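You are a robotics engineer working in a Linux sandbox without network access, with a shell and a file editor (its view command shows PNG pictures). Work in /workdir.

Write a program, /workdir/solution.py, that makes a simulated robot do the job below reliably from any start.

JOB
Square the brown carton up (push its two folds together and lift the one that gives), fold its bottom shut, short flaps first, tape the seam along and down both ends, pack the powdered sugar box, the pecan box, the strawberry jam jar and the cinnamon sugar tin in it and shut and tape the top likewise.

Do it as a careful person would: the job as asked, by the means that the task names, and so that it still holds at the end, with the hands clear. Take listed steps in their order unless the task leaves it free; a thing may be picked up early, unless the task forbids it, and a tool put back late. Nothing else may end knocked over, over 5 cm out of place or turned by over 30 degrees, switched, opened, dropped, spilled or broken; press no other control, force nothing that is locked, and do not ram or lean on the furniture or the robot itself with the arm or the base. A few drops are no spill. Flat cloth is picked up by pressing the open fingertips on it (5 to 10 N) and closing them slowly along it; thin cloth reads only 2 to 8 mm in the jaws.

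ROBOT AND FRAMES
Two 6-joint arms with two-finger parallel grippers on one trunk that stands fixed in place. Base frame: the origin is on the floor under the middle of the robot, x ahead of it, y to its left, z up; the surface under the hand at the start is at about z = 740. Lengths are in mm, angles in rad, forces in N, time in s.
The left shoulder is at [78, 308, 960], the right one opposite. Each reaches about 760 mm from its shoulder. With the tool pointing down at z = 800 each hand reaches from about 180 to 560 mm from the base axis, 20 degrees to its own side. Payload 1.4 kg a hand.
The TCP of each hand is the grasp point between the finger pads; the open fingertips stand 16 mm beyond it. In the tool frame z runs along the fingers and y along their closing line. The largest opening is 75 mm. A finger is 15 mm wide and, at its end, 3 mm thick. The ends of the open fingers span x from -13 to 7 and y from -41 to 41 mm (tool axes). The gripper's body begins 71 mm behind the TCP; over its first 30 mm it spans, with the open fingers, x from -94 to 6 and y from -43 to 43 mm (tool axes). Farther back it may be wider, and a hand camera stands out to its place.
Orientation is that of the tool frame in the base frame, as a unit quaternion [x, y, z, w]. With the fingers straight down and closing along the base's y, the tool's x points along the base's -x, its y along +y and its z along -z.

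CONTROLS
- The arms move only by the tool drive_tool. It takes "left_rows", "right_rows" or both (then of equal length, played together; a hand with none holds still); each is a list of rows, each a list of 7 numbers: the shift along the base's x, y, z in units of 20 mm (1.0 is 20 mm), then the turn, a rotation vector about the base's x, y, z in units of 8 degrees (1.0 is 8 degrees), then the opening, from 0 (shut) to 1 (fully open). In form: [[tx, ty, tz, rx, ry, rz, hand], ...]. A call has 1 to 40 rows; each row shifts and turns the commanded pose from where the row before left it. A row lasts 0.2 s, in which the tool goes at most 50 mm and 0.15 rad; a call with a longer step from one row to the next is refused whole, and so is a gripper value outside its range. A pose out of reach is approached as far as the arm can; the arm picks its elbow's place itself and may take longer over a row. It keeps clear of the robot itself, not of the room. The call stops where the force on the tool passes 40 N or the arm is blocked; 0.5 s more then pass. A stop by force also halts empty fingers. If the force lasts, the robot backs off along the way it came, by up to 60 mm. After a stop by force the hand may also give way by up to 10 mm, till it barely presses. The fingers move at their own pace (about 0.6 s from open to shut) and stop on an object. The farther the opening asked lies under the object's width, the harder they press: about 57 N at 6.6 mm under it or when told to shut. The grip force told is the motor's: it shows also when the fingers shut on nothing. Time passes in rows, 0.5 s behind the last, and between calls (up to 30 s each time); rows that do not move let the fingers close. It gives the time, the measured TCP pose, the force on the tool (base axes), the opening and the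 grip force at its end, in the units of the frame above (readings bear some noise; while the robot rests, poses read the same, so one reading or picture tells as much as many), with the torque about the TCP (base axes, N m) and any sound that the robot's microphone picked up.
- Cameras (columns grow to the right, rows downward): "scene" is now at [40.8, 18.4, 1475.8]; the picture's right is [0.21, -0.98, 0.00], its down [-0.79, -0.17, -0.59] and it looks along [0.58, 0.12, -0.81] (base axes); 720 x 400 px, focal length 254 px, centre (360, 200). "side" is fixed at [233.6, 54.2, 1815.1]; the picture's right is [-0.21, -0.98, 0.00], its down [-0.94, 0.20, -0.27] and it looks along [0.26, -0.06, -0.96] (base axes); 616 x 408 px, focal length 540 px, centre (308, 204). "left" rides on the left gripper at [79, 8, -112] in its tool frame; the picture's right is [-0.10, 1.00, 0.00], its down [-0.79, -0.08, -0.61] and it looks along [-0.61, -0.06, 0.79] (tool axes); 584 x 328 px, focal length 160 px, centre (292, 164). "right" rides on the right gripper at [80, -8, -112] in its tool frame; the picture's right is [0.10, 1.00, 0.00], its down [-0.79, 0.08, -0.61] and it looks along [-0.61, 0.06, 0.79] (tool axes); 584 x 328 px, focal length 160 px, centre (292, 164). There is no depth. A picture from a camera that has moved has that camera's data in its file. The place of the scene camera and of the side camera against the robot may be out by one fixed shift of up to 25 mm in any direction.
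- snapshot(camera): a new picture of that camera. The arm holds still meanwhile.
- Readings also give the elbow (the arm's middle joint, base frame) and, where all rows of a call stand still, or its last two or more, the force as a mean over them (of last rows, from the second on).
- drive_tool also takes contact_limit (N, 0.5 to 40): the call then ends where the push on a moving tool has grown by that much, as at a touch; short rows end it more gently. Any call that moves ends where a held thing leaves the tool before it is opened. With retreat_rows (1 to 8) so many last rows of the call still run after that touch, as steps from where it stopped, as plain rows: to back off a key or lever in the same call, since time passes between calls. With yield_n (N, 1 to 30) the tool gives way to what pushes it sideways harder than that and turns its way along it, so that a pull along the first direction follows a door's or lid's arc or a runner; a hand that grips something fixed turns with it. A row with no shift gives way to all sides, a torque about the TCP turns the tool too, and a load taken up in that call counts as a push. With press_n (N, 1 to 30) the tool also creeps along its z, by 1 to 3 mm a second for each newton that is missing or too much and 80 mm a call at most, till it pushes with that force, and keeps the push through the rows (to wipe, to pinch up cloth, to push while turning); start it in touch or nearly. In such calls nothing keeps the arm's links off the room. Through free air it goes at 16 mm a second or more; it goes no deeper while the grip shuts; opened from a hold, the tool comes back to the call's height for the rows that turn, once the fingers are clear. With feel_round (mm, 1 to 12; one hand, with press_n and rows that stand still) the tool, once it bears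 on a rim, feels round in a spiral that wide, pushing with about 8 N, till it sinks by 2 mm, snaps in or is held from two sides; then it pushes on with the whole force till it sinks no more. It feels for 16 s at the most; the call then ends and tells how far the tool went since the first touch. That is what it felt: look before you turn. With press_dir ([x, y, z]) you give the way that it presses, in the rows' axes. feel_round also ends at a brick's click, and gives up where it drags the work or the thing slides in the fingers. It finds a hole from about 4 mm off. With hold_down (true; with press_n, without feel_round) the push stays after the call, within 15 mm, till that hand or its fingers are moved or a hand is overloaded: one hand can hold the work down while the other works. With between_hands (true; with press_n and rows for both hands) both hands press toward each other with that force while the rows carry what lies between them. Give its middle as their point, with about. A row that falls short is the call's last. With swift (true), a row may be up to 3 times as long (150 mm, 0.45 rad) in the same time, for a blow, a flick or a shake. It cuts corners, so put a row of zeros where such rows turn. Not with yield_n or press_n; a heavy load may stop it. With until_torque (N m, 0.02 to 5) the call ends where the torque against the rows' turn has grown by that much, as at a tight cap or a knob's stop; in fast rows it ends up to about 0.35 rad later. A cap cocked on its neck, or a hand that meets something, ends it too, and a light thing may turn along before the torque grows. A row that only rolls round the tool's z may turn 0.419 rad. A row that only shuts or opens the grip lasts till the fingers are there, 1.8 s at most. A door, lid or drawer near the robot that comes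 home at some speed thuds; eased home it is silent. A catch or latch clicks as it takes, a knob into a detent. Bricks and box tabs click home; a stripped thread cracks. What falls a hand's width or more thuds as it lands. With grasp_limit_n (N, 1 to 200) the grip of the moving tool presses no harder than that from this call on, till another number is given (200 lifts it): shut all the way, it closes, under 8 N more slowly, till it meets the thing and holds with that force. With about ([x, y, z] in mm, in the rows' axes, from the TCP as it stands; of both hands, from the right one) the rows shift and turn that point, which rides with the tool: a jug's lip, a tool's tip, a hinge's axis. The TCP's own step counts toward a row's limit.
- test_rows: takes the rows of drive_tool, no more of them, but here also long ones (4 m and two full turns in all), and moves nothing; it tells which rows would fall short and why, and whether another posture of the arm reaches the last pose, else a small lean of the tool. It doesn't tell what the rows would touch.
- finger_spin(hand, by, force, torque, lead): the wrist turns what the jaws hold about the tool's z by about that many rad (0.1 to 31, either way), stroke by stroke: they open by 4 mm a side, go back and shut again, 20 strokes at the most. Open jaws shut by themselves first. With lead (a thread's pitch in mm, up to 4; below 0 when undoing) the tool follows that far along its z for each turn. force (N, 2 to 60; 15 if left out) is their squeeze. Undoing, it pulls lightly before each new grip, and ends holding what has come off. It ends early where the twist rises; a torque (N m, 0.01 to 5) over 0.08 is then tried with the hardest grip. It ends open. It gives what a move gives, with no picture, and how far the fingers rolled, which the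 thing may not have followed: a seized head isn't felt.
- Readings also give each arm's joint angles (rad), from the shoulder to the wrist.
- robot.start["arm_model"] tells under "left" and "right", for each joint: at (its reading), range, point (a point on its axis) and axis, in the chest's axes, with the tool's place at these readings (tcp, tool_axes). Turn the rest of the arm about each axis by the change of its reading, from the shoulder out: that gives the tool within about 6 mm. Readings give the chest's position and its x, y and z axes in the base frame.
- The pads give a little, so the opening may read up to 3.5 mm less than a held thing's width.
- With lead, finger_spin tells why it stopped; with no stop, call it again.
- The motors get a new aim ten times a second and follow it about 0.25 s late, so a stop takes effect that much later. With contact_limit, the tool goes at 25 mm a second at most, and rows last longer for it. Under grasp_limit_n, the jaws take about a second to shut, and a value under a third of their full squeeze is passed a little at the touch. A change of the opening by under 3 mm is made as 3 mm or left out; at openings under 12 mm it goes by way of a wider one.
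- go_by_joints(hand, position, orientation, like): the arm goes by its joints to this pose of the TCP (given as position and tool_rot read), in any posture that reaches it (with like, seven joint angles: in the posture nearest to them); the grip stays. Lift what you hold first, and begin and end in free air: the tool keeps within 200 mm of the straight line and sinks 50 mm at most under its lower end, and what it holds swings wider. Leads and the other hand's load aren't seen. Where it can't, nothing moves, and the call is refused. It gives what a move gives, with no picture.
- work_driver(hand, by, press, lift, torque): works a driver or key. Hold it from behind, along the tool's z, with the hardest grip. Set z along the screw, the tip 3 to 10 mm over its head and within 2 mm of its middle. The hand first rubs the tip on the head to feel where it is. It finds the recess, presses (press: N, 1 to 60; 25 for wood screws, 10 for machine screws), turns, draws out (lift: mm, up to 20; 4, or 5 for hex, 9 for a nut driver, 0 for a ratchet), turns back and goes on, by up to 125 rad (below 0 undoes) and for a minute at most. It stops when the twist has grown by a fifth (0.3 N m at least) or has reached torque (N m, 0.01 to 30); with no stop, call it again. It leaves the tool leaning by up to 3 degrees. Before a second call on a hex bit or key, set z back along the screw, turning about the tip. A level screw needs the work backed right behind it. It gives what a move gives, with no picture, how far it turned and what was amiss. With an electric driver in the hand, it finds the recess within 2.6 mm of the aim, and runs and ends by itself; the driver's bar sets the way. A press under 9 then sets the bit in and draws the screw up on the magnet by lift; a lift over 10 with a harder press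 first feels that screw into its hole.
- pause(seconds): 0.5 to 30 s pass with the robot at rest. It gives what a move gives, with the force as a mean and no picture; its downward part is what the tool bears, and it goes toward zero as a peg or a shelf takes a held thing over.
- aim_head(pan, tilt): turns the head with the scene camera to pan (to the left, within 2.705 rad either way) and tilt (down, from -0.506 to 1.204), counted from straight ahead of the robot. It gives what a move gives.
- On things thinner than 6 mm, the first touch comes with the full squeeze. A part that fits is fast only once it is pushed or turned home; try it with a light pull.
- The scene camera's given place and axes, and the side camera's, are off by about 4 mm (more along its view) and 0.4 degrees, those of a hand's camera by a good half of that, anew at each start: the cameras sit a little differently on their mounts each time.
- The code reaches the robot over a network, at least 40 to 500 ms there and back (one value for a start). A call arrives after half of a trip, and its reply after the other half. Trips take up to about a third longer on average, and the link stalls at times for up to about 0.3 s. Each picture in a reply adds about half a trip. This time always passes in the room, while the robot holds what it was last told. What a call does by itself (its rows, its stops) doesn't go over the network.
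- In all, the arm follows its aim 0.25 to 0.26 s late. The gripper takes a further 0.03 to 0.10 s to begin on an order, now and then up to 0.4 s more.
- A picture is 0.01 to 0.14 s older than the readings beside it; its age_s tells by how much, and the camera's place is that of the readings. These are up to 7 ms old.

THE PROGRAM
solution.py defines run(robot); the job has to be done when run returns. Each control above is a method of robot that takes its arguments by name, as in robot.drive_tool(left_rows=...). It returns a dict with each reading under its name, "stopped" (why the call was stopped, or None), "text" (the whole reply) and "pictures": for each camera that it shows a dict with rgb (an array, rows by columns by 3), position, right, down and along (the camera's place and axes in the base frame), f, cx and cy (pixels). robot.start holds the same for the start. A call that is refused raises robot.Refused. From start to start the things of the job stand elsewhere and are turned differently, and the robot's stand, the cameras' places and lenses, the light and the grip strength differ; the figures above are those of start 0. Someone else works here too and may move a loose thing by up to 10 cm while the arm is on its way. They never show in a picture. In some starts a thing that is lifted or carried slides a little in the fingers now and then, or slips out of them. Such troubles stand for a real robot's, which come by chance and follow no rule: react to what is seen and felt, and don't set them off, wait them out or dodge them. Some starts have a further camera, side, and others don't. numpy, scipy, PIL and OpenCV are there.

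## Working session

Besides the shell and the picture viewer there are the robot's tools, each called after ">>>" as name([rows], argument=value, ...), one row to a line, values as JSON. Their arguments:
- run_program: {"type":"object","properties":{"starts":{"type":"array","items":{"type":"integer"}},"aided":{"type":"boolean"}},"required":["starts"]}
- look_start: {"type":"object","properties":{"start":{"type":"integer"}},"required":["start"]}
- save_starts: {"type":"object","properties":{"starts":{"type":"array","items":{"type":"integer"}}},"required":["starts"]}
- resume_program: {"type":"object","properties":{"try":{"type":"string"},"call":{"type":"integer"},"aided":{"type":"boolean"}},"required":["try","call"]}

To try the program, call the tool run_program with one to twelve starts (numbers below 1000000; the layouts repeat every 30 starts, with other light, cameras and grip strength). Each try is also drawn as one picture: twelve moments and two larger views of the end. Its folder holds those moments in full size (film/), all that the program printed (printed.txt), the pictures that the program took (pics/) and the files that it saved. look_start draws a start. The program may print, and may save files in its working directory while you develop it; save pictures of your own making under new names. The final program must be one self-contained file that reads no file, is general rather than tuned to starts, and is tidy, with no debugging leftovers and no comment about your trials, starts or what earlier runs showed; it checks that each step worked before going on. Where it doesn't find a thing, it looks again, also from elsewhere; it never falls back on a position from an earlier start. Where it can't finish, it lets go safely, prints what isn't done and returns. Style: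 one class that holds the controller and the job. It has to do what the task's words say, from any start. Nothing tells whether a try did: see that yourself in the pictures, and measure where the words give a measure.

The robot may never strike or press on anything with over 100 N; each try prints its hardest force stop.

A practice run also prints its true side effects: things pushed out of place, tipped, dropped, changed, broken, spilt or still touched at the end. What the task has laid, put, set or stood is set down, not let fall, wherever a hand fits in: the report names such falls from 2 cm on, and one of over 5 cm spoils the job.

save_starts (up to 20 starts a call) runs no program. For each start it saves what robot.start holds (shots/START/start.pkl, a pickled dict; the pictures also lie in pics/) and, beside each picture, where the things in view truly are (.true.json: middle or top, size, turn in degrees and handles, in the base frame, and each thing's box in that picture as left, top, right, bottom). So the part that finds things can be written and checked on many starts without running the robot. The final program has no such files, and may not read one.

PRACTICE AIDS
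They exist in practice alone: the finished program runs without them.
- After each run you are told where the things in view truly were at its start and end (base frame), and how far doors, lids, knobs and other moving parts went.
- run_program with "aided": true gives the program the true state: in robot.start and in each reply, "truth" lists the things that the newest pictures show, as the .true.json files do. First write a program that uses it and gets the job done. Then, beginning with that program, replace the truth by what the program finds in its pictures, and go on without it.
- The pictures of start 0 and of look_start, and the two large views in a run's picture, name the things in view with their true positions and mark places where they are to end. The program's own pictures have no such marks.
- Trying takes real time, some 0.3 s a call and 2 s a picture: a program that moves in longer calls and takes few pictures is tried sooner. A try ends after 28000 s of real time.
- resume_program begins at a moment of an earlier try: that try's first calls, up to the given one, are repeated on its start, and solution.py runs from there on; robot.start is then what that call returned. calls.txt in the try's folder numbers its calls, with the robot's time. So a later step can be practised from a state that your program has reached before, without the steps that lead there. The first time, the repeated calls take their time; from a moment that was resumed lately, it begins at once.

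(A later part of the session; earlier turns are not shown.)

View /workdir/view/s126a.png

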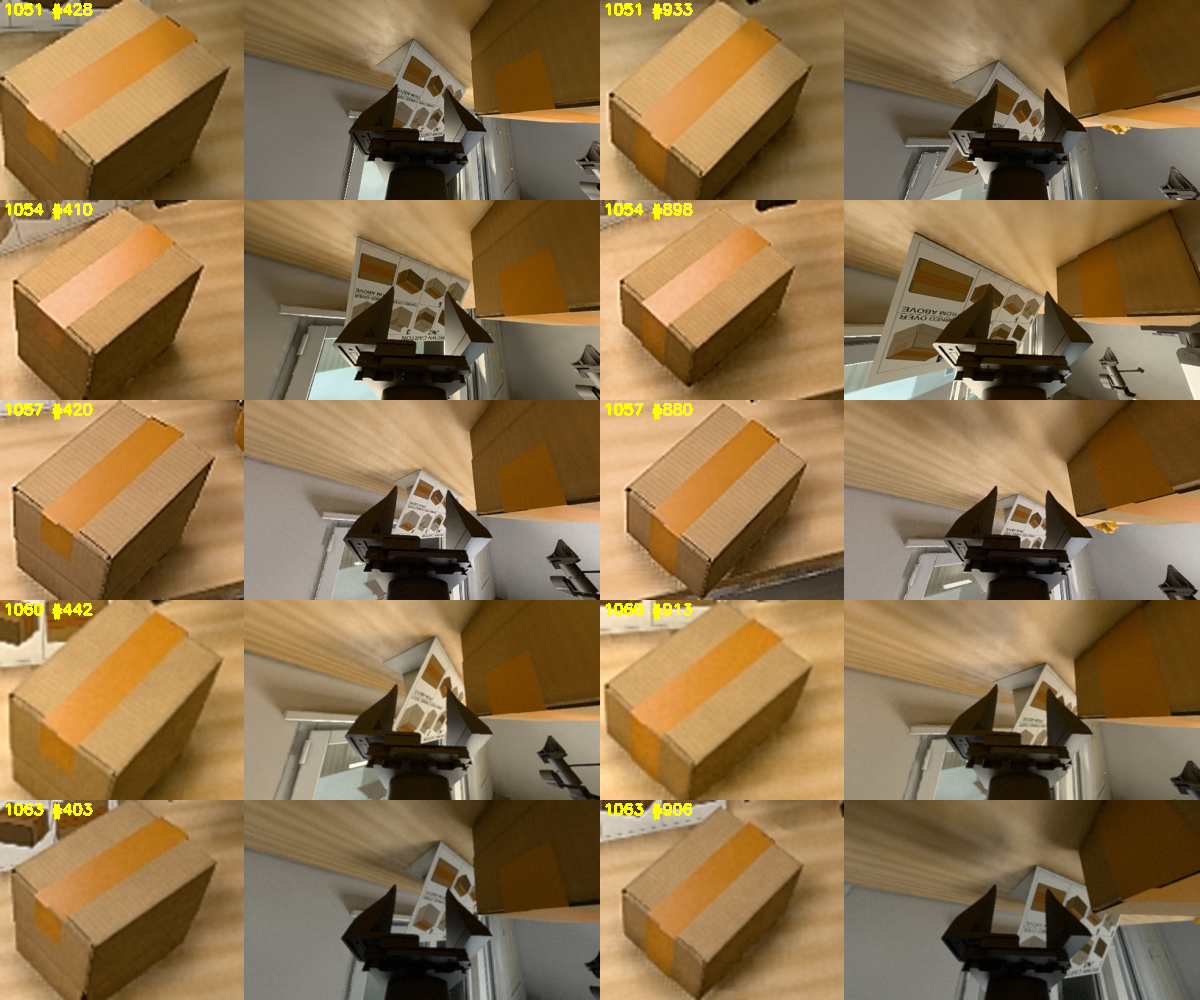

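View /workdir/view/s126b.png

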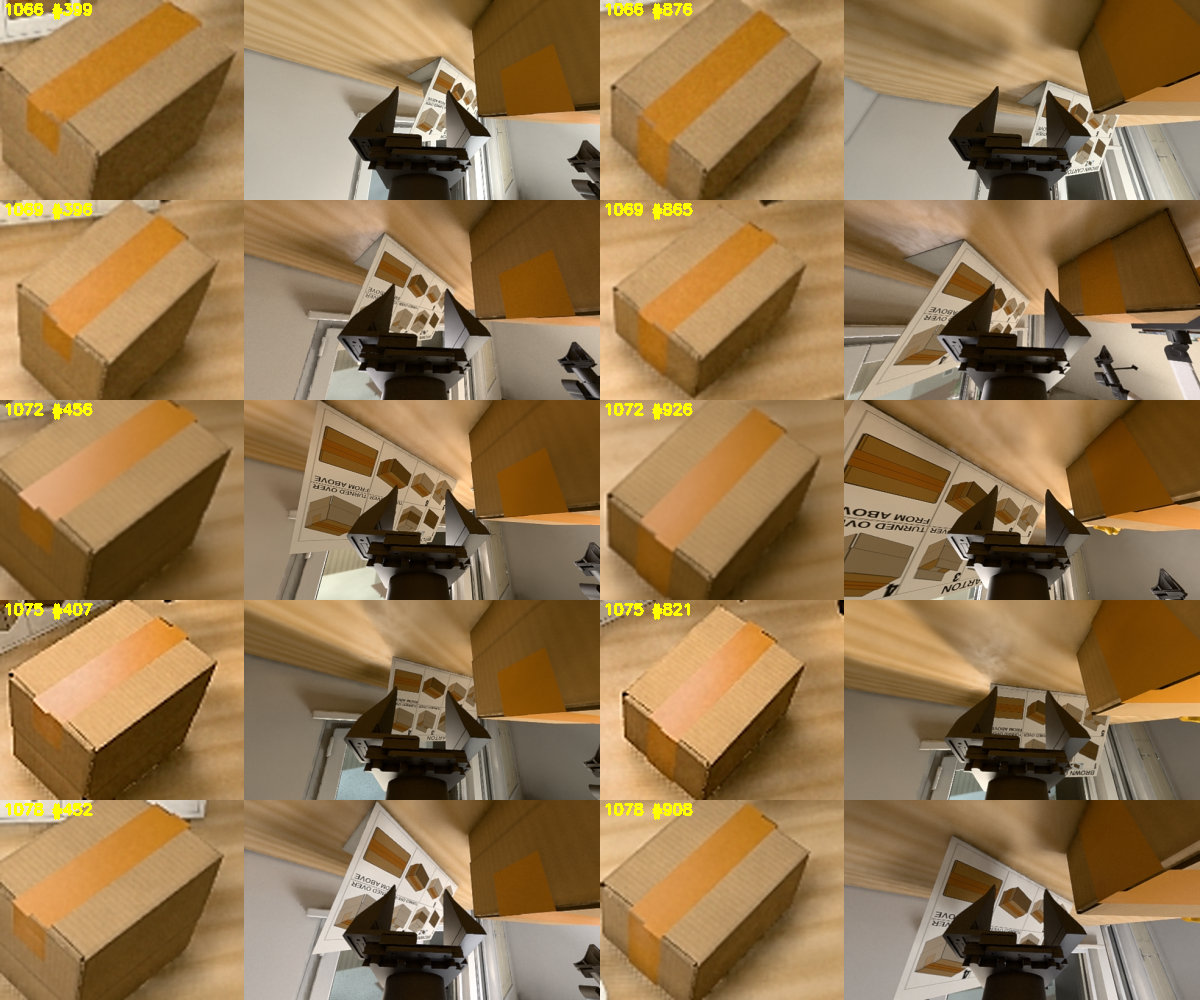

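View /workdir/runs/126_start1072/film.png

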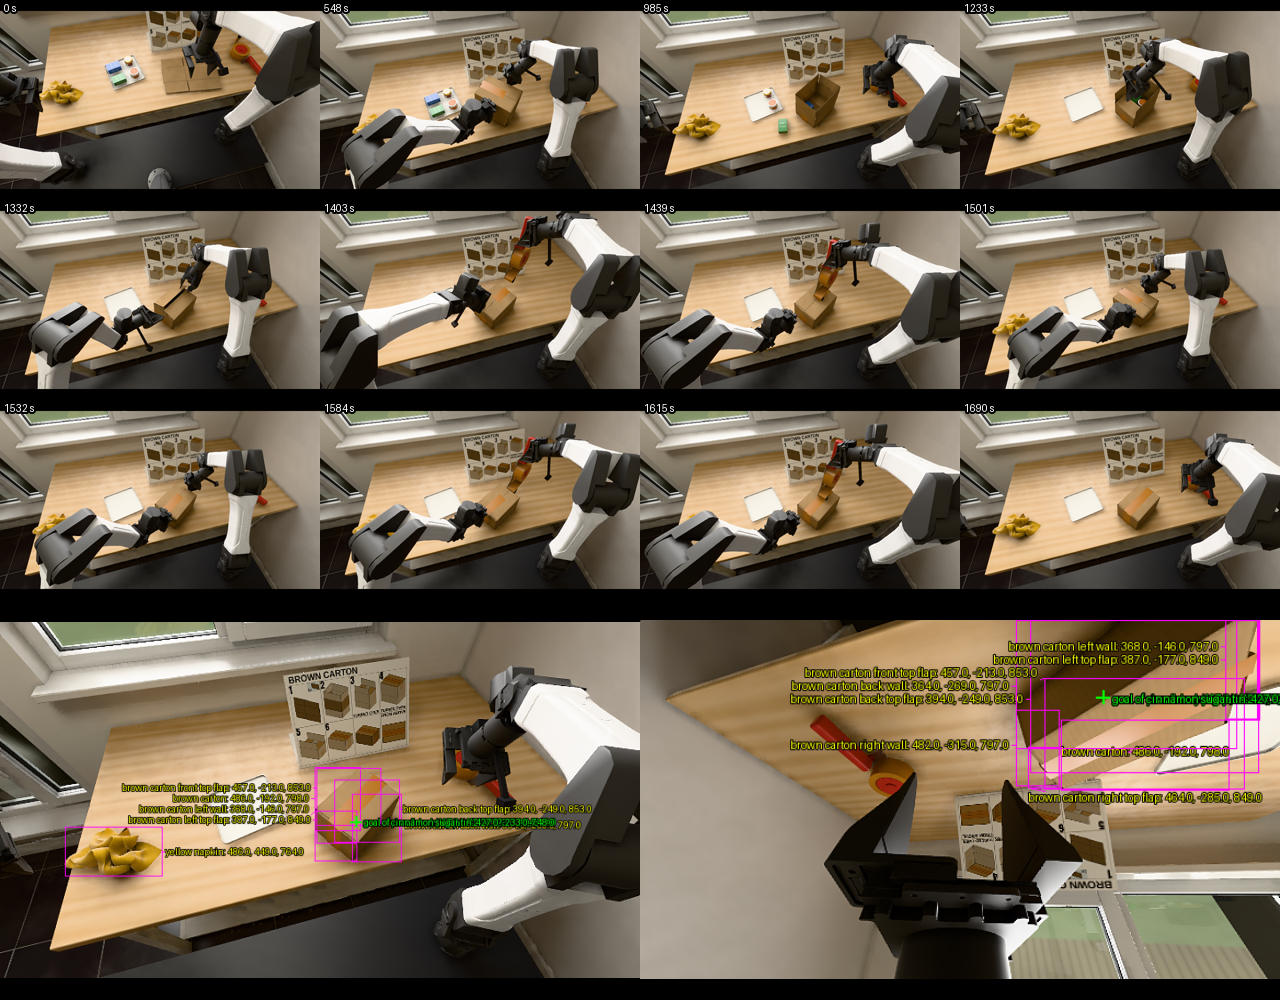

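```bash
cd /workdir; for s in 1051 1054 1057 1060 1063 1066 1069 1072 1075 1078; do echo "$s: $(cat runs/126_start$s/printed.txt | tr '\n' '|')"; done; ls runs/126_start1072/film
```

```text
1051: Trouble with "pack the things": the cinnamon sugar tin has been moved|The carton is packed, and taped at both ends.|
1054: The carton is packed, and taped at both ends.|
1057: Trouble with "pack the things": the pecan box has been moved|The carton is packed, and taped at both ends.|
1060: Trouble with "fold the long bottom flaps": stopped in row 12 (right hand): the held thing left the tool|The carton is packed, and taped at both ends.|
1063: Trouble with "pack the things": the powdered sugar box is not where it was|The carton is packed, and taped at both ends.|
1066: The carton is packed, and taped at both ends.|
1069: The carton is packed, and taped at both ends.|
1072: Trouble with "tape the bottom": stopped in row 10 (right hand): the held thing left the tool|The carton is packed, and taped at both ends.|
1075: Trouble with "put the tape gun back": stopped in row 4 (right hand): the held thing left the tool|The carton is packed, and taped at both ends.|
1078: Trouble with "pack the things": the powdered sugar box has been moved|The carton is packed, and taped at both ends.|
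00_0s.png
01_548s.png
02_985s.png
03_1233s.png
04_1332s.png
05_1403s.png
06_1439s.png
07_1501s.png
08_1532s.png
09_1584s.png
10_1615s.png
11_1690s.png
```

>>> run_program(starts=[1082,1085,1088,1091,1094,1097,1100,1103,1106,1109])

```text
start 1082: the program ran to its end; ended at 1704 s after 842 calls; force stops 0; side effects: none; picture: runs/127_start1082/film.png
truly, at the start (base frame, mm): brown carton middle [414.0, -271.0, 742.0], turned -99.0 degrees; powdered sugar box middle [472.0, -14.0, 762.0], turned 45.0 degrees; brown carton inside top [365.0, -263.0, 813.0], turned -99.0 degrees; pecan box middle [540.0, 54.0, 760.0], turned 45.0 degrees; strawberry jam jar middle [403.0, 56.0, 766.0], turned 45.0 degrees; cinnamon sugar tin middle [471.0, 123.0, 764.0], turned 45.0 degrees; brown carton left bottom flap middle [332.0, -228.0, 748.0], turned to 0.0 degrees (shut 90.0, open 0.0); brown carton front bottom flap middle [323.0, -257.0, 742.0], turned to 0.0 degrees (shut 90.0, open 0.0); brown carton back bottom flap middle [301.0, -395.0, 751.0], turned to 0.0 degrees (shut 90.0, open 0.0); yellow napkin middle [436.0, 499.0, 764.0], its own corners [[403.0, 529.0, 741.0], [424.0, 381.0, 745.0], [465.0, 525.0, 799.0], [444.0, 623.0, 729.0]], 22% lying open; brown carton left wall middle [418.0, -242.0, 748.0], turned to 2.0 degrees (shut 90.0, open 0.0); brown carton back wall middle [391.0, -410.0, 751.0], turned to 178.0 degrees (shut 90.0, open 0.0); brown carton left top flap middle [505.0, -256.0, 748.0], turned to 0.0 degrees (shut 90.0, open 0.0); brown carton front top flap middle [504.0, -286.0, 742.0], turned to 0.0 degrees (shut 90.0, open 0.0); brown carton back top flap middle [482.0, -424.0, 751.0], turned to 0.0 degrees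 (shut 90.0, open 0.0); red tape gun middle [446.0, -615.0, 769.0], turned 13.0 degrees
truly, at the end (base frame, mm): brown carton middle [486.0, -186.0, 797.0], turned -57.0 degrees; powdered sugar box middle [419.0, -283.0, 765.0], turned 32.0 degrees; brown carton inside top [426.0, -225.0, 748.0], turned -57.0 degrees; pecan box middle [370.0, -208.0, 763.0], turned -147.0 degrees; strawberry jam jar middle [466.0, -250.0, 769.0], turned 24.0 degrees; cinnamon sugar tin middle [417.0, -175.0, 767.0], turned -96.0 degrees; brown carton back top flap middle [393.0, -240.0, 853.0], turned to 89.7 degrees (shut 90.0, open 0.0); brown carton right top flap middle [462.0, -278.0, 849.0], turned to 89.7 degrees (shut 90.0, open 0.0); yellow napkin middle [436.0, 499.0, 764.0], its own corners [[403.0, 529.0, 741.0], [424.0, 381.0, 745.0], [465.0, 525.0, 799.0], [444.0, 623.0, 729.0]], 22% lying open; brown carton back wall middle [363.0, -259.0, 797.0], turned to 88.0 degrees (shut 90.0, open 0.0); brown carton right wall middle [480.0, -308.0, 797.0], turned to 92.0 degrees (shut 90.0, open 0.0); brown carton front top flap middle [456.0, -205.0, 853.0], turned to 90.0 degrees (shut 90.0, open 0.0); brown carton left top flap middle [388.0, -168.0, 849.0], turned to 89.7 degrees (shut 90.0, open 0.0); red tape gun middle [443.0, -616.0, 769.0], turned 13.0 degrees; brown carton back bottom flap middle [393.0, -240.0, 742.0], turned to 90.0 degrees (shut 90.0, open 0.0); brown carton left wall middle [369.0, -137.0, 797.0], turned to 92.0 degrees (shut 90.0, open 0.0)
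truly, parts that move: brown carton left bottom flap turns from 90 (shut) to 0 (open) degrees: 0 at the start, 0 to 156.3 on the way, 89.7 at the end; brown carton front bottom flap turns from 90 (shut) to 0 (open) degrees: 0 at the start, -1.5 to 90.4 on the way, 90 at the end; brown carton back bottom flap turns from 90 (shut) to 0 (open) degrees: 0 at the start, -3.4 to 90.4 on the way, 90 at the end; brown carton left wall turns from 90 (shut) to 0 (open) degrees: 2 at the start, 2 to 135 on the way, 92 at the end; brown carton back wall turns from 90 (shut) to 0 (open) degrees: 178 at the start, 45 to 178 on the way, 88 at the end; brown carton left top flap turns from 90 (shut) to 0 (open) degrees: 0 at the start, -0.1 to 148.2 on the way, 89.7 at the end; brown carton front top flap turns from 90 (shut) to 0 (open) degrees: 0 at the start, -1.7 to 90.4 on the way, 90 at the end; brown carton back top flap turns from 90 (shut) to 0 (open) degrees: 0 at the start, -1.2 to 90.4 on the way, 89.7 at the end
The carton is packed, and taped at both ends.

start 1085: the program ran to its end; ended at 1966 s after 905 calls; force stops 0; side effects: none; picture: runs/127_start1085/film.png
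truly, at the start (base frame, mm): brown carton middle [489.0, -124.0, 742.0], turned -111.0 degrees; powdered sugar box middle [556.0, 155.0, 762.0], turned 120.0 degrees; brown carton inside top [442.0, -106.0, 813.0], turned -111.0 degrees; pecan box middle [508.0, 238.0, 760.0], turned 120.0 degrees; strawberry jam jar middle [471.0, 106.0, 766.0], turned 120.0 degrees; cinnamon sugar tin middle [423.0, 189.0, 764.0], turned 120.0 degrees; brown carton back bottom flap middle [354.0, -223.0, 751.0], turned to 0.0 degrees (shut 90.0, open 0.0); brown carton front bottom flap middle [403.0, -91.0, 742.0], turned to 0.0 degrees (shut 90.0, open 0.0); brown carton left bottom flap middle [418.0, -65.0, 748.0], turned to 0.0 degrees (shut 90.0, open 0.0); yellow napkin middle [486.0, 549.0, 764.0], its own corners [[453.0, 579.0, 741.0], [474.0, 431.0, 745.0], [515.0, 575.0, 799.0], [494.0, 673.0, 729.0]], 22% lying open; brown carton back wall middle [440.0, -255.0, 751.0], turned to 178.0 degrees (shut 90.0, open 0.0); brown carton left wall middle [499.0, -95.0, 748.0], turned to 2.0 degrees (shut 90.0, open 0.0); brown carton back top flap middle [525.0, -287.0, 751.0], turned to 0.0 degrees (shut 90.0, open 0.0); brown carton left top flap middle [581.0, -126.0, 748.0], turned to 0.0 degrees (shut 90.0, open 0.0); brown carton front top flap middle [574.0, -156.0, 742.0], turned to 0.0 degrees (shut 90.0, open 0.0); toppings tray middle [490.0, 173.0, 746.0], turned 120.0 degrees
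truly, at the end (base frame, mm): brown carton middle [486.0, -192.0, 797.0], turned -57.0 degrees; powdered sugar box middle [418.0, -293.0, 765.0], turned 27.0 degrees; pecan box middle [365.0, -213.0, 763.0], turned 36.0 degrees; strawberry jam jar middle [463.0, -253.0, 769.0], turned 160.0 degrees; cinnamon sugar tin middle [419.0, -183.0, 767.0], turned -20.0 degrees; brown carton back top flap middle [393.0, -246.0, 853.0], turned to 89.8 degrees (shut 90.0, open 0.0); brown carton right top flap middle [462.0, -284.0, 849.0], turned to 89.7 degrees (shut 90.0, open 0.0); brown carton back wall middle [363.0, -266.0, 797.0], turned to 87.8 degrees (shut 90.0, open 0.0); brown carton right wall middle [480.0, -315.0, 797.0], turned to 92.2 degrees (shut 90.0, open 0.0); brown carton front top flap middle [456.0, -212.0, 853.0], turned to 90.0 degrees (shut 90.0, open 0.0); yellow napkin middle [486.0, 549.0, 764.0], its own corners [[453.0, 579.0, 741.0], [474.0, 431.0, 745.0], [515.0, 575.0, 799.0], [494.0, 673.0, 729.0]], 22% lying open; brown carton left top flap middle [388.0, -174.0, 849.0], turned to 89.7 degrees (shut 90.0, open 0.0); red tape gun middle [479.0, -580.0, 769.0], turned 19.0 degrees; brown carton back bottom flap middle [393.0, -246.0, 742.0], turned to 90.0 degrees (shut 90.0, open 0.0); brown carton left wall middle [369.0, -144.0, 797.0], turned to 92.2 degrees (shut 90.0, open 0.0); brown carton front bottom flap middle [457.0, -212.0, 742.0], turned to 90.0 degrees (shut 90.0, open 0.0)
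truly, parts that move: brown carton back bottom flap turns from 90 (shut) to 0 (open) degrees: 0 at the start, -4.2 to 90.4 on the way, 90 at the end; brown carton front bottom flap turns from 90 (shut) to 0 (open) degrees: 0 at the start, -1.5 to 90.4 on the way, 90 at the end; brown carton left bottom flap turns from 90 (shut) to 0 (open) degrees: 0 at the start, 0 to 155.4 on the way, 89.7 at the end; brown carton back wall turns from 90 (shut) to 0 (open) degrees: 178 at the start, 45 to 178 on the way, 87.8 at the end; brown carton left wall turns from 90 (shut) to 0 (open) degrees: 2 at the start, 2 to 135 on the way, 92.2 at the end; brown carton back top flap turns from 90 (shut) to 0 (open) degrees: 0 at the start, -1.6 to 90.3 on the way, 89.8 at the end; brown carton left top flap turns from 90 (shut) to 0 (open) degrees: 0 at the start, -1.4 to 148.9 on the way, 89.7 at the end; brown carton front top flap turns from 90 (shut) to 0 (open) degrees: 0 at the start, -2.2 to 90.4 on the way, 90 at the end
Trouble with "pack the things": stopped in row 6 (left hand): the held thing left the tool
The carton is packed, and taped at both ends.

start 1088: the program ran to its end; ended at 1598 s after 874 calls; force stops 0; side effects: none; picture: runs/127_start1088/film.png
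truly, at the start (base frame, mm): brown carton middle [556.0, -266.0, 742.0], turned -108.0 degrees; powdered sugar box middle [485.0, 123.0, 762.0], turned -108.0 degrees; brown carton inside top [509.0, -250.0, 813.0], turned -108.0 degrees; pecan box middle [455.0, 32.0, 760.0], turned -108.0 degrees; strawberry jam jar middle [578.0, 93.0, 766.0], turned -108.0 degrees; cinnamon sugar tin middle [548.0, 2.0, 764.0], turned -108.0 degrees; brown carton left bottom flap middle [482.0, -210.0, 748.0], turned to 0.0 degrees (shut 90.0, open 0.0); brown carton front bottom flap middle [469.0, -237.0, 742.0], turned to 0.0 degrees (shut 90.0, open 0.0); brown carton back bottom flap middle [426.0, -370.0, 751.0], turned to 0.0 degrees (shut 90.0, open 0.0); yellow napkin middle [486.0, 499.0, 764.0], its own corners [[453.0, 529.0, 741.0], [474.0, 381.0, 745.0], [515.0, 525.0, 799.0], [494.0, 623.0, 729.0]], 22% lying open; brown carton right bottom flap middle [420.0, -400.0, 744.0], turned to -0.0 degrees (shut 90.0, open 0.0); brown carton left wall middle [565.0, -237.0, 748.0], turned to 2.0 degrees (shut 90.0, open 0.0); brown carton back wall middle [513.0, -399.0, 751.0], turned to 178.0 degrees (shut 90.0, open 0.0); brown carton left top flap middle [649.0, -264.0, 748.0], turned to 0.0 degrees (shut 90.0, open 0.0); toppings tray middle [515.0, 63.0, 746.0], turned -108.0 degrees; brown carton front top flap middle [643.0, -294.0, 742.0], turned to 0.0 degrees (shut 90.0, open 0.0)
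truly, at the end (base frame, mm): brown carton middle [481.0, -195.0, 797.0], turned -58.0 degrees; powdered sugar box middle [420.0, -289.0, 765.0], turned -149.0 degrees; brown carton inside top [420.0, -233.0, 748.0], turned -58.0 degrees; pecan box middle [363.0, -210.0, 763.0], turned 34.0 degrees; strawberry jam jar middle [461.0, -257.0, 769.0], turned -104.0 degrees; cinnamon sugar tin middle [411.0, -186.0, 767.0], turned 71.0 degrees; brown carton back top flap middle [387.0, -249.0, 853.0], turned to 90.0 degrees (shut 90.0, open 0.0); brown carton right top flap middle [455.0, -287.0, 849.0], turned to 89.7 degrees (shut 90.0, open 0.0); brown carton back wall middle [357.0, -267.0, 797.0], turned to 88.2 degrees (shut 90.0, open 0.0); brown carton right wall middle [473.0, -318.0, 797.0], turned to 91.8 degrees (shut 90.0, open 0.0); yellow napkin middle [486.0, 499.0, 764.0], its own corners [[453.0, 529.0, 741.0], [474.0, 381.0, 745.0], [515.0, 525.0, 799.0], [494.0, 623.0, 729.0]], 22% lying open; brown carton front top flap middle [451.0, -214.0, 853.0], turned to 90.1 degrees (shut 90.0, open 0.0); brown carton left top flap middle [383.0, -176.0, 849.0], turned to 89.7 degrees (shut 90.0, open 0.0); brown carton back bottom flap middle [387.0, -249.0, 742.0], turned to 90.0 degrees (shut 90.0, open 0.0); brown carton left wall middle [365.0, -145.0, 797.0], turned to 91.8 degrees (shut 90.0, open 0.0); red tape gun middle [506.0, -640.0, 769.0], turned -5.0 degrees
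truly, parts that move: brown carton left bottom flap turns from 90 (shut) to 0 (open) degrees: 0 at the start, 0 to 157 on the way, 89.7 at the end; brown carton front bottom flap turns from 90 (shut) to 0 (open) degrees: 0 at the start, -1.5 to 90.4 on the way, 90 at the end; brown carton back bottom flap turns from 90 (shut) to 0 (open) degrees: 0 at the start, -2.9 to 90.4 on the way, 90 at the end; brown carton right bottom flap turns from 90 (shut) to 0 (open) degrees: -0 at the start, -1.5 to 156.2 on the way, 89.7 at the end; brown carton left wall turns from 90 (shut) to 0 (open) degrees: 2 at the start, 2 to 135 on the way, 91.8 at the end; brown carton back wall turns from 90 (shut) to 0 (open) degrees: 178 at the start, 45 to 178 on the way, 88.2 at the end; brown carton left top flap turns from 90 (shut) to 0 (open) degrees: 0 at the start, -0.9 to 149.8 on the way, 89.7 at the end; brown carton front top flap turns from 90 (shut) to 0 (open) degrees: 0 at the start, -1.8 to 90.4 on the way, 90.1 at the end
The carton is packed, and taped at both ends.

start 1091: the program ran to its end; ended at 1588 s after 877 calls; force stops 0; side effects: none; picture: runs/127_start1091/film.png
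truly, at the start (base frame, mm): brown carton middle [445.0, -210.0, 742.0], turned -90.0 degrees; powdered sugar box middle [616.0, 90.0, 762.0], turned 97.0 degrees; brown carton inside top [395.0, -210.0, 813.0], turned -90.0 degrees; pecan box middle [604.0, 186.0, 760.0], turned 97.0 degrees; strawberry jam jar middle [518.0, 78.0, 766.0], turned 97.0 degrees; cinnamon sugar tin middle [506.0, 173.0, 764.0], turned 97.0 degrees; brown carton left bottom flap middle [358.0, -180.0, 748.0], turned to 0.0 degrees (shut 90.0, open 0.0); brown carton front bottom flap middle [354.0, -210.0, 742.0], turned to 0.0 degrees (shut 90.0, open 0.0); brown carton left wall middle [445.0, -180.0, 748.0], turned to 2.0 degrees (shut 90.0, open 0.0); brown carton back bottom flap middle [354.0, -350.0, 751.0], turned to 0.0 degrees (shut 90.0, open 0.0); yellow napkin middle [486.0, 549.0, 764.0], its own corners [[453.0, 579.0, 741.0], [474.0, 431.0, 745.0], [515.0, 575.0, 799.0], [494.0, 673.0, 729.0]], 22% lying open; brown carton back wall middle [445.0, -350.0, 751.0], turned to 178.0 degrees (shut 90.0, open 0.0); brown carton left top flap middle [532.0, -180.0, 748.0], turned to 0.0 degrees (shut 90.0, open 0.0); brown carton front top flap middle [536.0, -210.0, 742.0], turned to 0.0 degrees (shut 90.0, open 0.0); brown carton back top flap middle [536.0, -350.0, 751.0], turned to 0.0 degrees (shut 90.0, open 0.0); red tape gun middle [495.0, -545.0, 769.0], turned 5.0 degrees
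truly, at the end (base frame, mm): brown carton middle [477.0, -187.0, 797.0], turned -56.0 degrees; powdered sugar box middle [415.0, -290.0, 765.0], turned 34.0 degrees; brown carton inside top [418.0, -228.0, 748.0], turned -56.0 degrees; pecan box middle [362.0, -210.0, 763.0], turned -144.0 degrees; strawberry jam jar middle [453.0, -247.0, 769.0], turned 97.0 degrees; cinnamon sugar tin middle [406.0, -178.0, 767.0], turned -1.0 degrees; brown carton back top flap middle [385.0, -244.0, 853.0], turned to 89.9 degrees (shut 90.0, open 0.0); brown carton right top flap middle [455.0, -279.0, 849.0], turned to 89.7 degrees (shut 90.0, open 0.0); brown carton back wall middle [355.0, -264.0, 797.0], turned to 87.8 degrees (shut 90.0, open 0.0); brown carton right wall middle [474.0, -309.0, 797.0], turned to 92.2 degrees (shut 90.0, open 0.0); brown carton front top flap middle [448.0, -207.0, 853.0], turned to 90.1 degrees (shut 90.0, open 0.0); yellow napkin middle [486.0, 549.0, 764.0], its own corners [[453.0, 579.0, 741.0], [474.0, 431.0, 745.0], [515.0, 575.0, 799.0], [494.0, 673.0, 729.0]], 22% lying open; brown carton left top flap middle [378.0, -172.0, 849.0], turned to 89.7 degrees (shut 90.0, open 0.0); red tape gun middle [496.0, -546.0, 769.0], turned 5.0 degrees; brown carton back bottom flap middle [385.0, -244.0, 742.0], turned to 90.0 degrees (shut 90.0, open 0.0); brown carton left wall middle [358.0, -141.0, 797.0], turned to 92.2 degrees (shut 90.0, open 0.0)
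truly, parts that move: brown carton left bottom flap turns from 90 (shut) to 0 (open) degrees: 0 at the start, -0.1 to 157.3 on the way, 89.7 at the end; brown carton front bottom flap turns from 90 (shut) to 0 (open) degrees: 0 at the start, -1.5 to 90.4 on the way, 90 at the end; brown carton left wall turns from 90 (shut) to 0 (open) degrees: 2 at the start, 2 to 135 on the way, 92.2 at the end; brown carton back bottom flap turns from 90 (shut) to 0 (open) degrees: 0 at the start, -4.5 to 90.4 on the way, 90 at the end; brown carton back wall turns from 90 (shut) to 0 (open) degrees: 178 at the start, 45 to 178 on the way, 87.8 at the end; brown carton left top flap turns from 90 (shut) to 0 (open) degrees: 0 at the start, -1.7 to 150 on the way, 89.7 at the end; brown carton front top flap turns from 90 (shut) to 0 (open) degrees: 0 at the start, -2.6 to 90.4 on the way, 90.1 at the end; brown carton back top flap turns from 90 (shut) to 0 (open) degrees: 0 at the start, -3.1 to 90.4 on the way, 89.9 at the end
The carton is packed, and taped at both ends.

start 1094: the program ran to its end; ended at 1982 s after 917 calls; force stops 0; side effects: none; picture: runs/127_start1094/film.png
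truly, at the start (base frame, mm): brown carton middle [404.0, -114.0, 742.0], turned -118.0 degrees; powdered sugar box middle [308.0, 255.0, 762.0], turned -95.0 degrees; brown carton inside top [361.0, -91.0, 813.0], turned -118.0 degrees; pecan box middle [299.0, 160.0, 760.0], turned -95.0 degrees; strawberry jam jar middle [405.0, 246.0, 766.0], turned -95.0 degrees; cinnamon sugar tin middle [396.0, 151.0, 764.0], turned -95.0 degrees; toppings tray middle [351.0, 203.0, 746.0], turned -95.0 degrees; brown carton back bottom flap middle [258.0, -195.0, 751.0], turned to 0.0 degrees (shut 90.0, open 0.0); brown carton front bottom flap middle [324.0, -71.0, 742.0], turned to 0.0 degrees (shut 90.0, open 0.0); brown carton left bottom flap middle [341.0, -46.0, 748.0], turned to 0.0 degrees (shut 90.0, open 0.0); brown carton back wall middle [339.0, -237.0, 751.0], turned to 178.0 degrees (shut 90.0, open 0.0); brown carton left wall middle [419.0, -87.0, 748.0], turned to 2.0 degrees (shut 90.0, open 0.0); brown carton back top flap middle [420.0, -280.0, 751.0], turned to 0.0 degrees (shut 90.0, open 0.0); brown carton front top flap middle [485.0, -157.0, 742.0], turned to 0.0 degrees (shut 90.0, open 0.0); brown carton left top flap middle [496.0, -128.0, 748.0], turned to 0.0 degrees (shut 90.0, open 0.0); carton leaflet middle [733.0, -132.0, 873.0], turned -93.0 degrees
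truly, at the end (base frame, mm): brown carton middle [493.0, -188.0, 797.0], turned -58.0 degrees; powdered sugar box middle [427.0, -288.0, 765.0], turned 28.0 degrees; pecan box middle [374.0, -207.0, 763.0], turned -144.0 degrees; strawberry jam jar middle [465.0, -248.0, 769.0], turned -94.0 degrees; cinnamon sugar tin middle [425.0, -178.0, 767.0], turned 125.0 degrees; brown carton back top flap middle [399.0, -240.0, 853.0], turned to 90.0 degrees (shut 90.0, open 0.0); brown carton right top flap middle [467.0, -279.0, 849.0], turned to 89.7 degrees (shut 90.0, open 0.0); brown carton back wall middle [369.0, -259.0, 797.0], turned to 87.7 degrees (shut 90.0, open 0.0); red tape gun middle [432.0, -516.0, 769.0], turned -9.0 degrees; brown carton right wall middle [485.0, -310.0, 797.0], turned to 92.3 degrees (shut 90.0, open 0.0); brown carton front top flap middle [463.0, -207.0, 853.0], turned to 90.0 degrees (shut 90.0, open 0.0); yellow napkin middle [436.0, 599.0, 764.0], its own corners [[403.0, 629.0, 741.0], [424.0, 481.0, 745.0], [465.0, 625.0, 799.0], [444.0, 723.0, 729.0]], 22% lying open; brown carton left top flap middle [395.0, -168.0, 849.0], turned to 89.7 degrees (shut 90.0, open 0.0); brown carton back bottom flap middle [399.0, -240.0, 742.0], turned to 90.0 degrees (shut 90.0, open 0.0); toppings tray middle [351.0, 203.0, 746.0], turned -95.0 degrees; brown carton left wall middle [377.0, -137.0, 797.0], turned to 92.3 degrees (shut 90.0, open 0.0)
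truly, parts that move: brown carton back bottom flap turns from 90 (shut) to 0 (open) degrees: 0 at the start, -4 to 90.4 on the way, 90 at the end; brown carton front bottom flap turns from 90 (shut) to 0 (open) degrees: 0 at the start, -1.5 to 90.4 on the way, 90 at the end; brown carton left bottom flap turns from 90 (shut) to 0 (open) degrees: 0 at the start, -0.1 to 157.3 on the way, 89.7 at the end; brown carton back wall turns from 90 (shut) to 0 (open) degrees: 178 at the start, 45 to 178 on the way, 87.7 at the end; brown carton left wall turns from 90 (shut) to 0 (open) degrees: 2 at the start, 2 to 135 on the way, 92.3 at the end; brown carton back top flap turns from 90 (shut) to 0 (open) degrees: 0 at the start, -2.6 to 90.4 on the way, 90 at the end; brown carton front top flap turns from 90 (shut) to 0 (open) degrees: 0 at the start, -1.8 to 90.4 on the way, 90 at the end; brown carton left top flap turns from 90 (shut) to 0 (open) degrees: 0 at the start, -1.4 to 150 on the way, 89.7 at the end
Trouble with "tape the bottom": stopped in row 6 (right hand): the held thing left the tool
Trouble with "pack the things": stopped in row 5 (right hand): the held thing left the tool
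Trouble with "put the tape gun back": stopped in row 1 (right hand): the held thing left the tool
The carton is packed, and taped at both ends.

start 1097: the program ran to its end; ended at 1521 s after 838 calls; force stops 0; side effects: none; picture: runs/127_start1097/film.png
truly, at the start (base frame, mm): brown carton middle [508.0, -287.0, 742.0], turned -74.0 degrees; powdered sugar box middle [598.0, 160.0, 762.0], turned -116.0 degrees; brown carton inside top [460.0, -301.0, 813.0], turned -74.0 degrees; pecan box middle [556.0, 74.0, 760.0], turned -116.0 degrees; strawberry jam jar middle [686.0, 117.0, 766.0], turned -116.0 degrees; cinnamon sugar tin middle [644.0, 31.0, 764.0], turned -116.0 degrees; brown carton left bottom flap middle [416.0, -283.0, 748.0], turned to 0.0 degrees (shut 90.0, open 0.0); brown carton front bottom flap middle [420.0, -313.0, 742.0], turned to 0.0 degrees (shut 90.0, open 0.0); brown carton left wall middle [500.0, -258.0, 748.0], turned to 2.0 degrees (shut 90.0, open 0.0); brown carton back bottom flap middle [459.0, -447.0, 751.0], turned to 0.0 degrees (shut 90.0, open 0.0); brown carton back wall middle [547.0, -422.0, 751.0], turned to 178.0 degrees (shut 90.0, open 0.0); yellow napkin middle [536.0, 449.0, 764.0], its own corners [[503.0, 479.0, 741.0], [524.0, 331.0, 745.0], [565.0, 475.0, 799.0], [544.0, 573.0, 729.0]], 22% lying open; brown carton left top flap middle [584.0, -234.0, 748.0], turned to 0.0 degrees (shut 90.0, open 0.0); brown carton front top flap middle [596.0, -262.0, 742.0], turned to 0.0 degrees (shut 90.0, open 0.0); brown carton back top flap middle [634.0, -397.0, 751.0], turned to 0.0 degrees (shut 90.0, open 0.0); red tape gun middle [509.0, -631.0, 769.0], turned 7.0 degrees
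truly, at the end (base frame, mm): brown carton middle [497.0, -178.0, 797.0], turned -62.0 degrees; powdered sugar box middle [422.0, -270.0, 765.0], turned -152.0 degrees; brown carton inside top [434.0, -212.0, 748.0], turned -62.0 degrees; pecan box middle [374.0, -185.0, 763.0], turned 32.0 degrees; strawberry jam jar middle [471.0, -234.0, 769.0], turned -116.0 degrees; cinnamon sugar tin middle [427.0, -161.0, 767.0], turned 62.0 degrees; brown carton right top flap middle [466.0, -272.0, 849.0], turned to 89.7 degrees (shut 90.0, open 0.0); brown carton back top flap middle [404.0, -232.0, 853.0], turned to 89.8 degrees (shut 90.0, open 0.0); brown carton back wall middle [372.0, -249.0, 797.0], turned to 91.2 degrees (shut 90.0, open 0.0); brown carton right wall middle [483.0, -303.0, 797.0], turned to 88.8 degrees (shut 90.0, open 0.0); brown carton front top flap middle [466.0, -195.0, 853.0], turned to 90.1 degrees (shut 90.0, open 0.0); yellow napkin middle [536.0, 449.0, 764.0], its own corners [[503.0, 479.0, 741.0], [524.0, 331.0, 745.0], [565.0, 475.0, 799.0], [544.0, 573.0, 729.0]], 22% lying open; brown carton left top flap middle [404.0, -155.0, 849.0], turned to 89.7 degrees (shut 90.0, open 0.0); brown carton back bottom flap middle [404.0, -232.0, 742.0], turned to 90.0 degrees (shut 90.0, open 0.0); red tape gun middle [502.0, -630.0, 769.0], turned 19.0 degrees; brown carton left wall middle [386.0, -124.0, 797.0], turned to 88.8 degrees (shut 90.0, open 0.0)
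truly, parts that move: brown carton left bottom flap turns from 90 (shut) to 0 (open) degrees: 0 at the start, 0 to 154.5 on the way, 89.7 at the end; brown carton front bottom flap turns from 90 (shut) to 0 (open) degrees: 0 at the start, -0.4 to 90.4 on the way, 89.9 at the end; brown carton left wall turns from 90 (shut) to 0 (open) degrees: 2 at the start, 2 to 135 on the way, 88.8 at the end; brown carton back bottom flap turns from 90 (shut) to 0 (open) degrees: 0 at the start, -5.2 to 90.4 on the way, 90 at the end; brown carton back wall turns from 90 (shut) to 0 (open) degrees: 178 at the start, 45 to 178 on the way, 91.2 at the end; brown carton left top flap turns from 90 (shut) to 0 (open) degrees: 0 at the start, -0.1 to 145.6 on the way, 89.7 at the end; brown carton front top flap turns from 90 (shut) to 0 (open) degrees: 0 at the start, -2.1 to 90.3 on the way, 90.1 at the end; brown carton back top flap turns from 90 (shut) to 0 (open) degrees: 0 at the start, -1.7 to 90.3 on the way, 89.8 at the end
The carton is packed, and taped at both ends.

start 1100: the program ran to its end; ended at 1787 s after 886 calls; force stops 0; side effects: none; picture: runs/127_start1100/film.png
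truly, at the start (base frame, mm): brown carton middle [483.0, -237.0, 742.0], turned -68.0 degrees; powdered sugar box middle [450.0, 59.0, 762.0], turned 176.0 degrees; brown carton inside top [437.0, -256.0, 813.0], turned -68.0 degrees; pecan box middle [355.0, 66.0, 760.0], turned 176.0 degrees; strawberry jam jar middle [444.0, -39.0, 766.0], turned 176.0 degrees; cinnamon sugar tin middle [348.0, -32.0, 764.0], turned 176.0 degrees; brown carton left bottom flap middle [391.0, -242.0, 748.0], turned to 0.0 degrees (shut 90.0, open 0.0); brown carton front bottom flap middle [399.0, -272.0, 742.0], turned to 0.0 degrees (shut 90.0, open 0.0); yellow napkin middle [486.0, 499.0, 764.0], its own corners [[453.0, 529.0, 741.0], [474.0, 381.0, 745.0], [515.0, 525.0, 799.0], [494.0, 623.0, 729.0]], 22% lying open; brown carton back bottom flap middle [452.0, -401.0, 751.0], turned to 0.0 degrees (shut 90.0, open 0.0); brown carton left wall middle [471.0, -209.0, 748.0], turned to 2.0 degrees (shut 90.0, open 0.0); brown carton back wall middle [536.0, -366.0, 751.0], turned to 178.0 degrees (shut 90.0, open 0.0); brown carton left top flap middle [552.0, -176.0, 748.0], turned to 0.0 degrees (shut 90.0, open 0.0); brown carton front top flap middle [567.0, -202.0, 742.0], turned to 0.0 degrees (shut 90.0, open 0.0); toppings tray middle [399.0, 14.0, 746.0], turned 176.0 degrees; brown carton back top flap middle [621.0, -331.0, 751.0], turned to 0.0 degrees (shut 90.0, open 0.0)
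truly, at the end (base frame, mm): brown carton middle [479.0, -205.0, 797.0], turned -57.0 degrees; powdered sugar box middle [408.0, -297.0, 765.0], turned 31.0 degrees; pecan box middle [356.0, -222.0, 763.0], turned 37.0 degrees; strawberry jam jar middle [461.0, -267.0, 769.0], turned -176.0 degrees; cinnamon sugar tin middle [410.0, -196.0, 767.0], turned -4.0 degrees; brown carton back top flap middle [386.0, -259.0, 853.0], turned to 89.8 degrees (shut 90.0, open 0.0); brown carton right top flap middle [454.0, -297.0, 849.0], turned to 89.7 degrees (shut 90.0, open 0.0); brown carton back wall middle [356.0, -278.0, 797.0], turned to 88.3 degrees (shut 90.0, open 0.0); brown carton right wall middle [472.0, -327.0, 797.0], turned to 91.7 degrees (shut 90.0, open 0.0); brown carton front top flap middle [449.0, -224.0, 853.0], turned to 90.0 degrees (shut 90.0, open 0.0); yellow napkin middle [486.0, 499.0, 764.0], its own corners [[453.0, 529.0, 741.0], [474.0, 381.0, 745.0], [515.0, 525.0, 799.0], [494.0, 623.0, 729.0]], 22% lying open; brown carton left top flap middle [381.0, -186.0, 849.0], turned to 89.7 degrees (shut 90.0, open 0.0); brown carton back bottom flap middle [386.0, -259.0, 742.0], turned to 90.0 degrees (shut 90.0, open 0.0); brown carton left wall middle [363.0, -155.0, 797.0], turned to 91.7 degrees (shut 90.0, open 0.0); red tape gun middle [496.0, -638.0, 769.0], turned 24.0 degrees; brown carton front bottom flap middle [449.0, -224.0, 742.0], turned to 90.0 degrees (shut 90.0, open 0.0)
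truly, parts that move: brown carton left bottom flap turns from 90 (shut) to 0 (open) degrees: 0 at the start, 0 to 155.8 on the way, 89.7 at the end; brown carton front bottom flap turns from 90 (shut) to 0 (open) degrees: 0 at the start, -1.5 to 90.4 on the way, 90 at the end; brown carton back bottom flap turns from 90 (shut) to 0 (open) degrees: 0 at the start, -3 to 90.4 on the way, 90 at the end; brown carton left wall turns from 90 (shut) to 0 (open) degrees: 2 at the start, 2 to 135 on the way, 91.7 at the end; brown carton back wall turns from 90 (shut) to 0 (open) degrees: 178 at the start, 45 to 178 on the way, 88.3 at the end; brown carton left top flap turns from 90 (shut) to 0 (open) degrees: 0 at the start, 0 to 146.4 on the way, 89.7 at the end; brown carton front top flap turns from 90 (shut) to 0 (open) degrees: 0 at the start, -1 to 90.3 on the way, 90 at the end; brown carton back top flap turns from 90 (shut) to 0 (open) degrees: 0 at the start, -4.1 to 90.3 on the way, 89.8 at the end
The carton is packed, and taped at both ends.

start 1103: the program ran to its end; ended at 1603 s after 896 calls; force stops 0; side effects: none; picture: runs/127_start1103/film.png
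truly, at the start (base frame, mm): brown carton middle [507.0, -243.0, 742.0], turned -109.0 degrees; powdered sugar box middle [483.0, -59.0, 762.0], turned 90.0 degrees; brown carton inside top [460.0, -227.0, 813.0], turned -109.0 degrees; pecan box middle [483.0, 37.0, 760.0], turned 90.0 degrees; strawberry jam jar middle [385.0, -59.0, 766.0], turned 90.0 degrees; cinnamon sugar tin middle [385.0, 37.0, 764.0], turned 90.0 degrees; brown carton back bottom flap middle [376.0, -347.0, 751.0], turned to 0.0 degrees (shut 90.0, open 0.0); yellow napkin middle [486.0, 499.0, 764.0], its own corners [[453.0, 529.0, 741.0], [474.0, 381.0, 745.0], [515.0, 525.0, 799.0], [494.0, 623.0, 729.0]], 22% lying open; brown carton front bottom flap middle [421.0, -214.0, 742.0], turned to 0.0 degrees (shut 90.0, open 0.0); brown carton back wall middle [463.0, -376.0, 751.0], turned to 178.0 degrees (shut 90.0, open 0.0); brown carton left bottom flap middle [434.0, -187.0, 748.0], turned to 0.0 degrees (shut 90.0, open 0.0); brown carton left wall middle [517.0, -215.0, 748.0], turned to 2.0 degrees (shut 90.0, open 0.0); brown carton back top flap middle [549.0, -405.0, 751.0], turned to 0.0 degrees (shut 90.0, open 0.0); brown carton front top flap middle [594.0, -272.0, 742.0], turned to 0.0 degrees (shut 90.0, open 0.0); brown carton left top flap middle [600.0, -243.0, 748.0], turned to 0.0 degrees (shut 90.0, open 0.0); toppings tray middle [435.0, -11.0, 746.0], turned 90.0 degrees
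truly, at the end (base frame, mm): brown carton middle [476.0, -224.0, 797.0], turned -62.0 degrees; powdered sugar box middle [398.0, -319.0, 765.0], turned 24.0 degrees; brown carton inside top [413.0, -258.0, 748.0], turned -62.0 degrees; pecan box middle [355.0, -237.0, 763.0], turned -146.0 degrees; strawberry jam jar middle [462.0, -284.0, 769.0], turned 91.0 degrees; cinnamon sugar tin middle [405.0, -209.0, 767.0], turned -92.0 degrees; brown carton back top flap middle [382.0, -277.0, 853.0], turned to 90.0 degrees (shut 90.0, open 0.0); brown carton right top flap middle [445.0, -317.0, 849.0], turned to 89.7 degrees (shut 90.0, open 0.0); brown carton back wall middle [351.0, -294.0, 797.0], turned to 90.9 degrees (shut 90.0, open 0.0); brown carton right wall middle [462.0, -349.0, 797.0], turned to 89.1 degrees (shut 90.0, open 0.0); brown carton front top flap middle [445.0, -241.0, 853.0], turned to 90.0 degrees (shut 90.0, open 0.0); brown carton left top flap middle [382.0, -201.0, 849.0], turned to 89.7 degrees (shut 90.0, open 0.0); yellow napkin middle [486.0, 499.0, 764.0], its own corners [[453.0, 529.0, 741.0], [474.0, 381.0, 745.0], [515.0, 525.0, 799.0], [494.0, 623.0, 729.0]], 22% lying open; brown carton back bottom flap middle [382.0, -277.0, 742.0], turned to 90.0 degrees (shut 90.0, open 0.0); brown carton left wall middle [365.0, -169.0, 797.0], turned to 89.1 degrees (shut 90.0, open 0.0); brown carton front bottom flap middle [445.0, -241.0, 742.0], turned to 90.0 degrees (shut 90.0, open 0.0)
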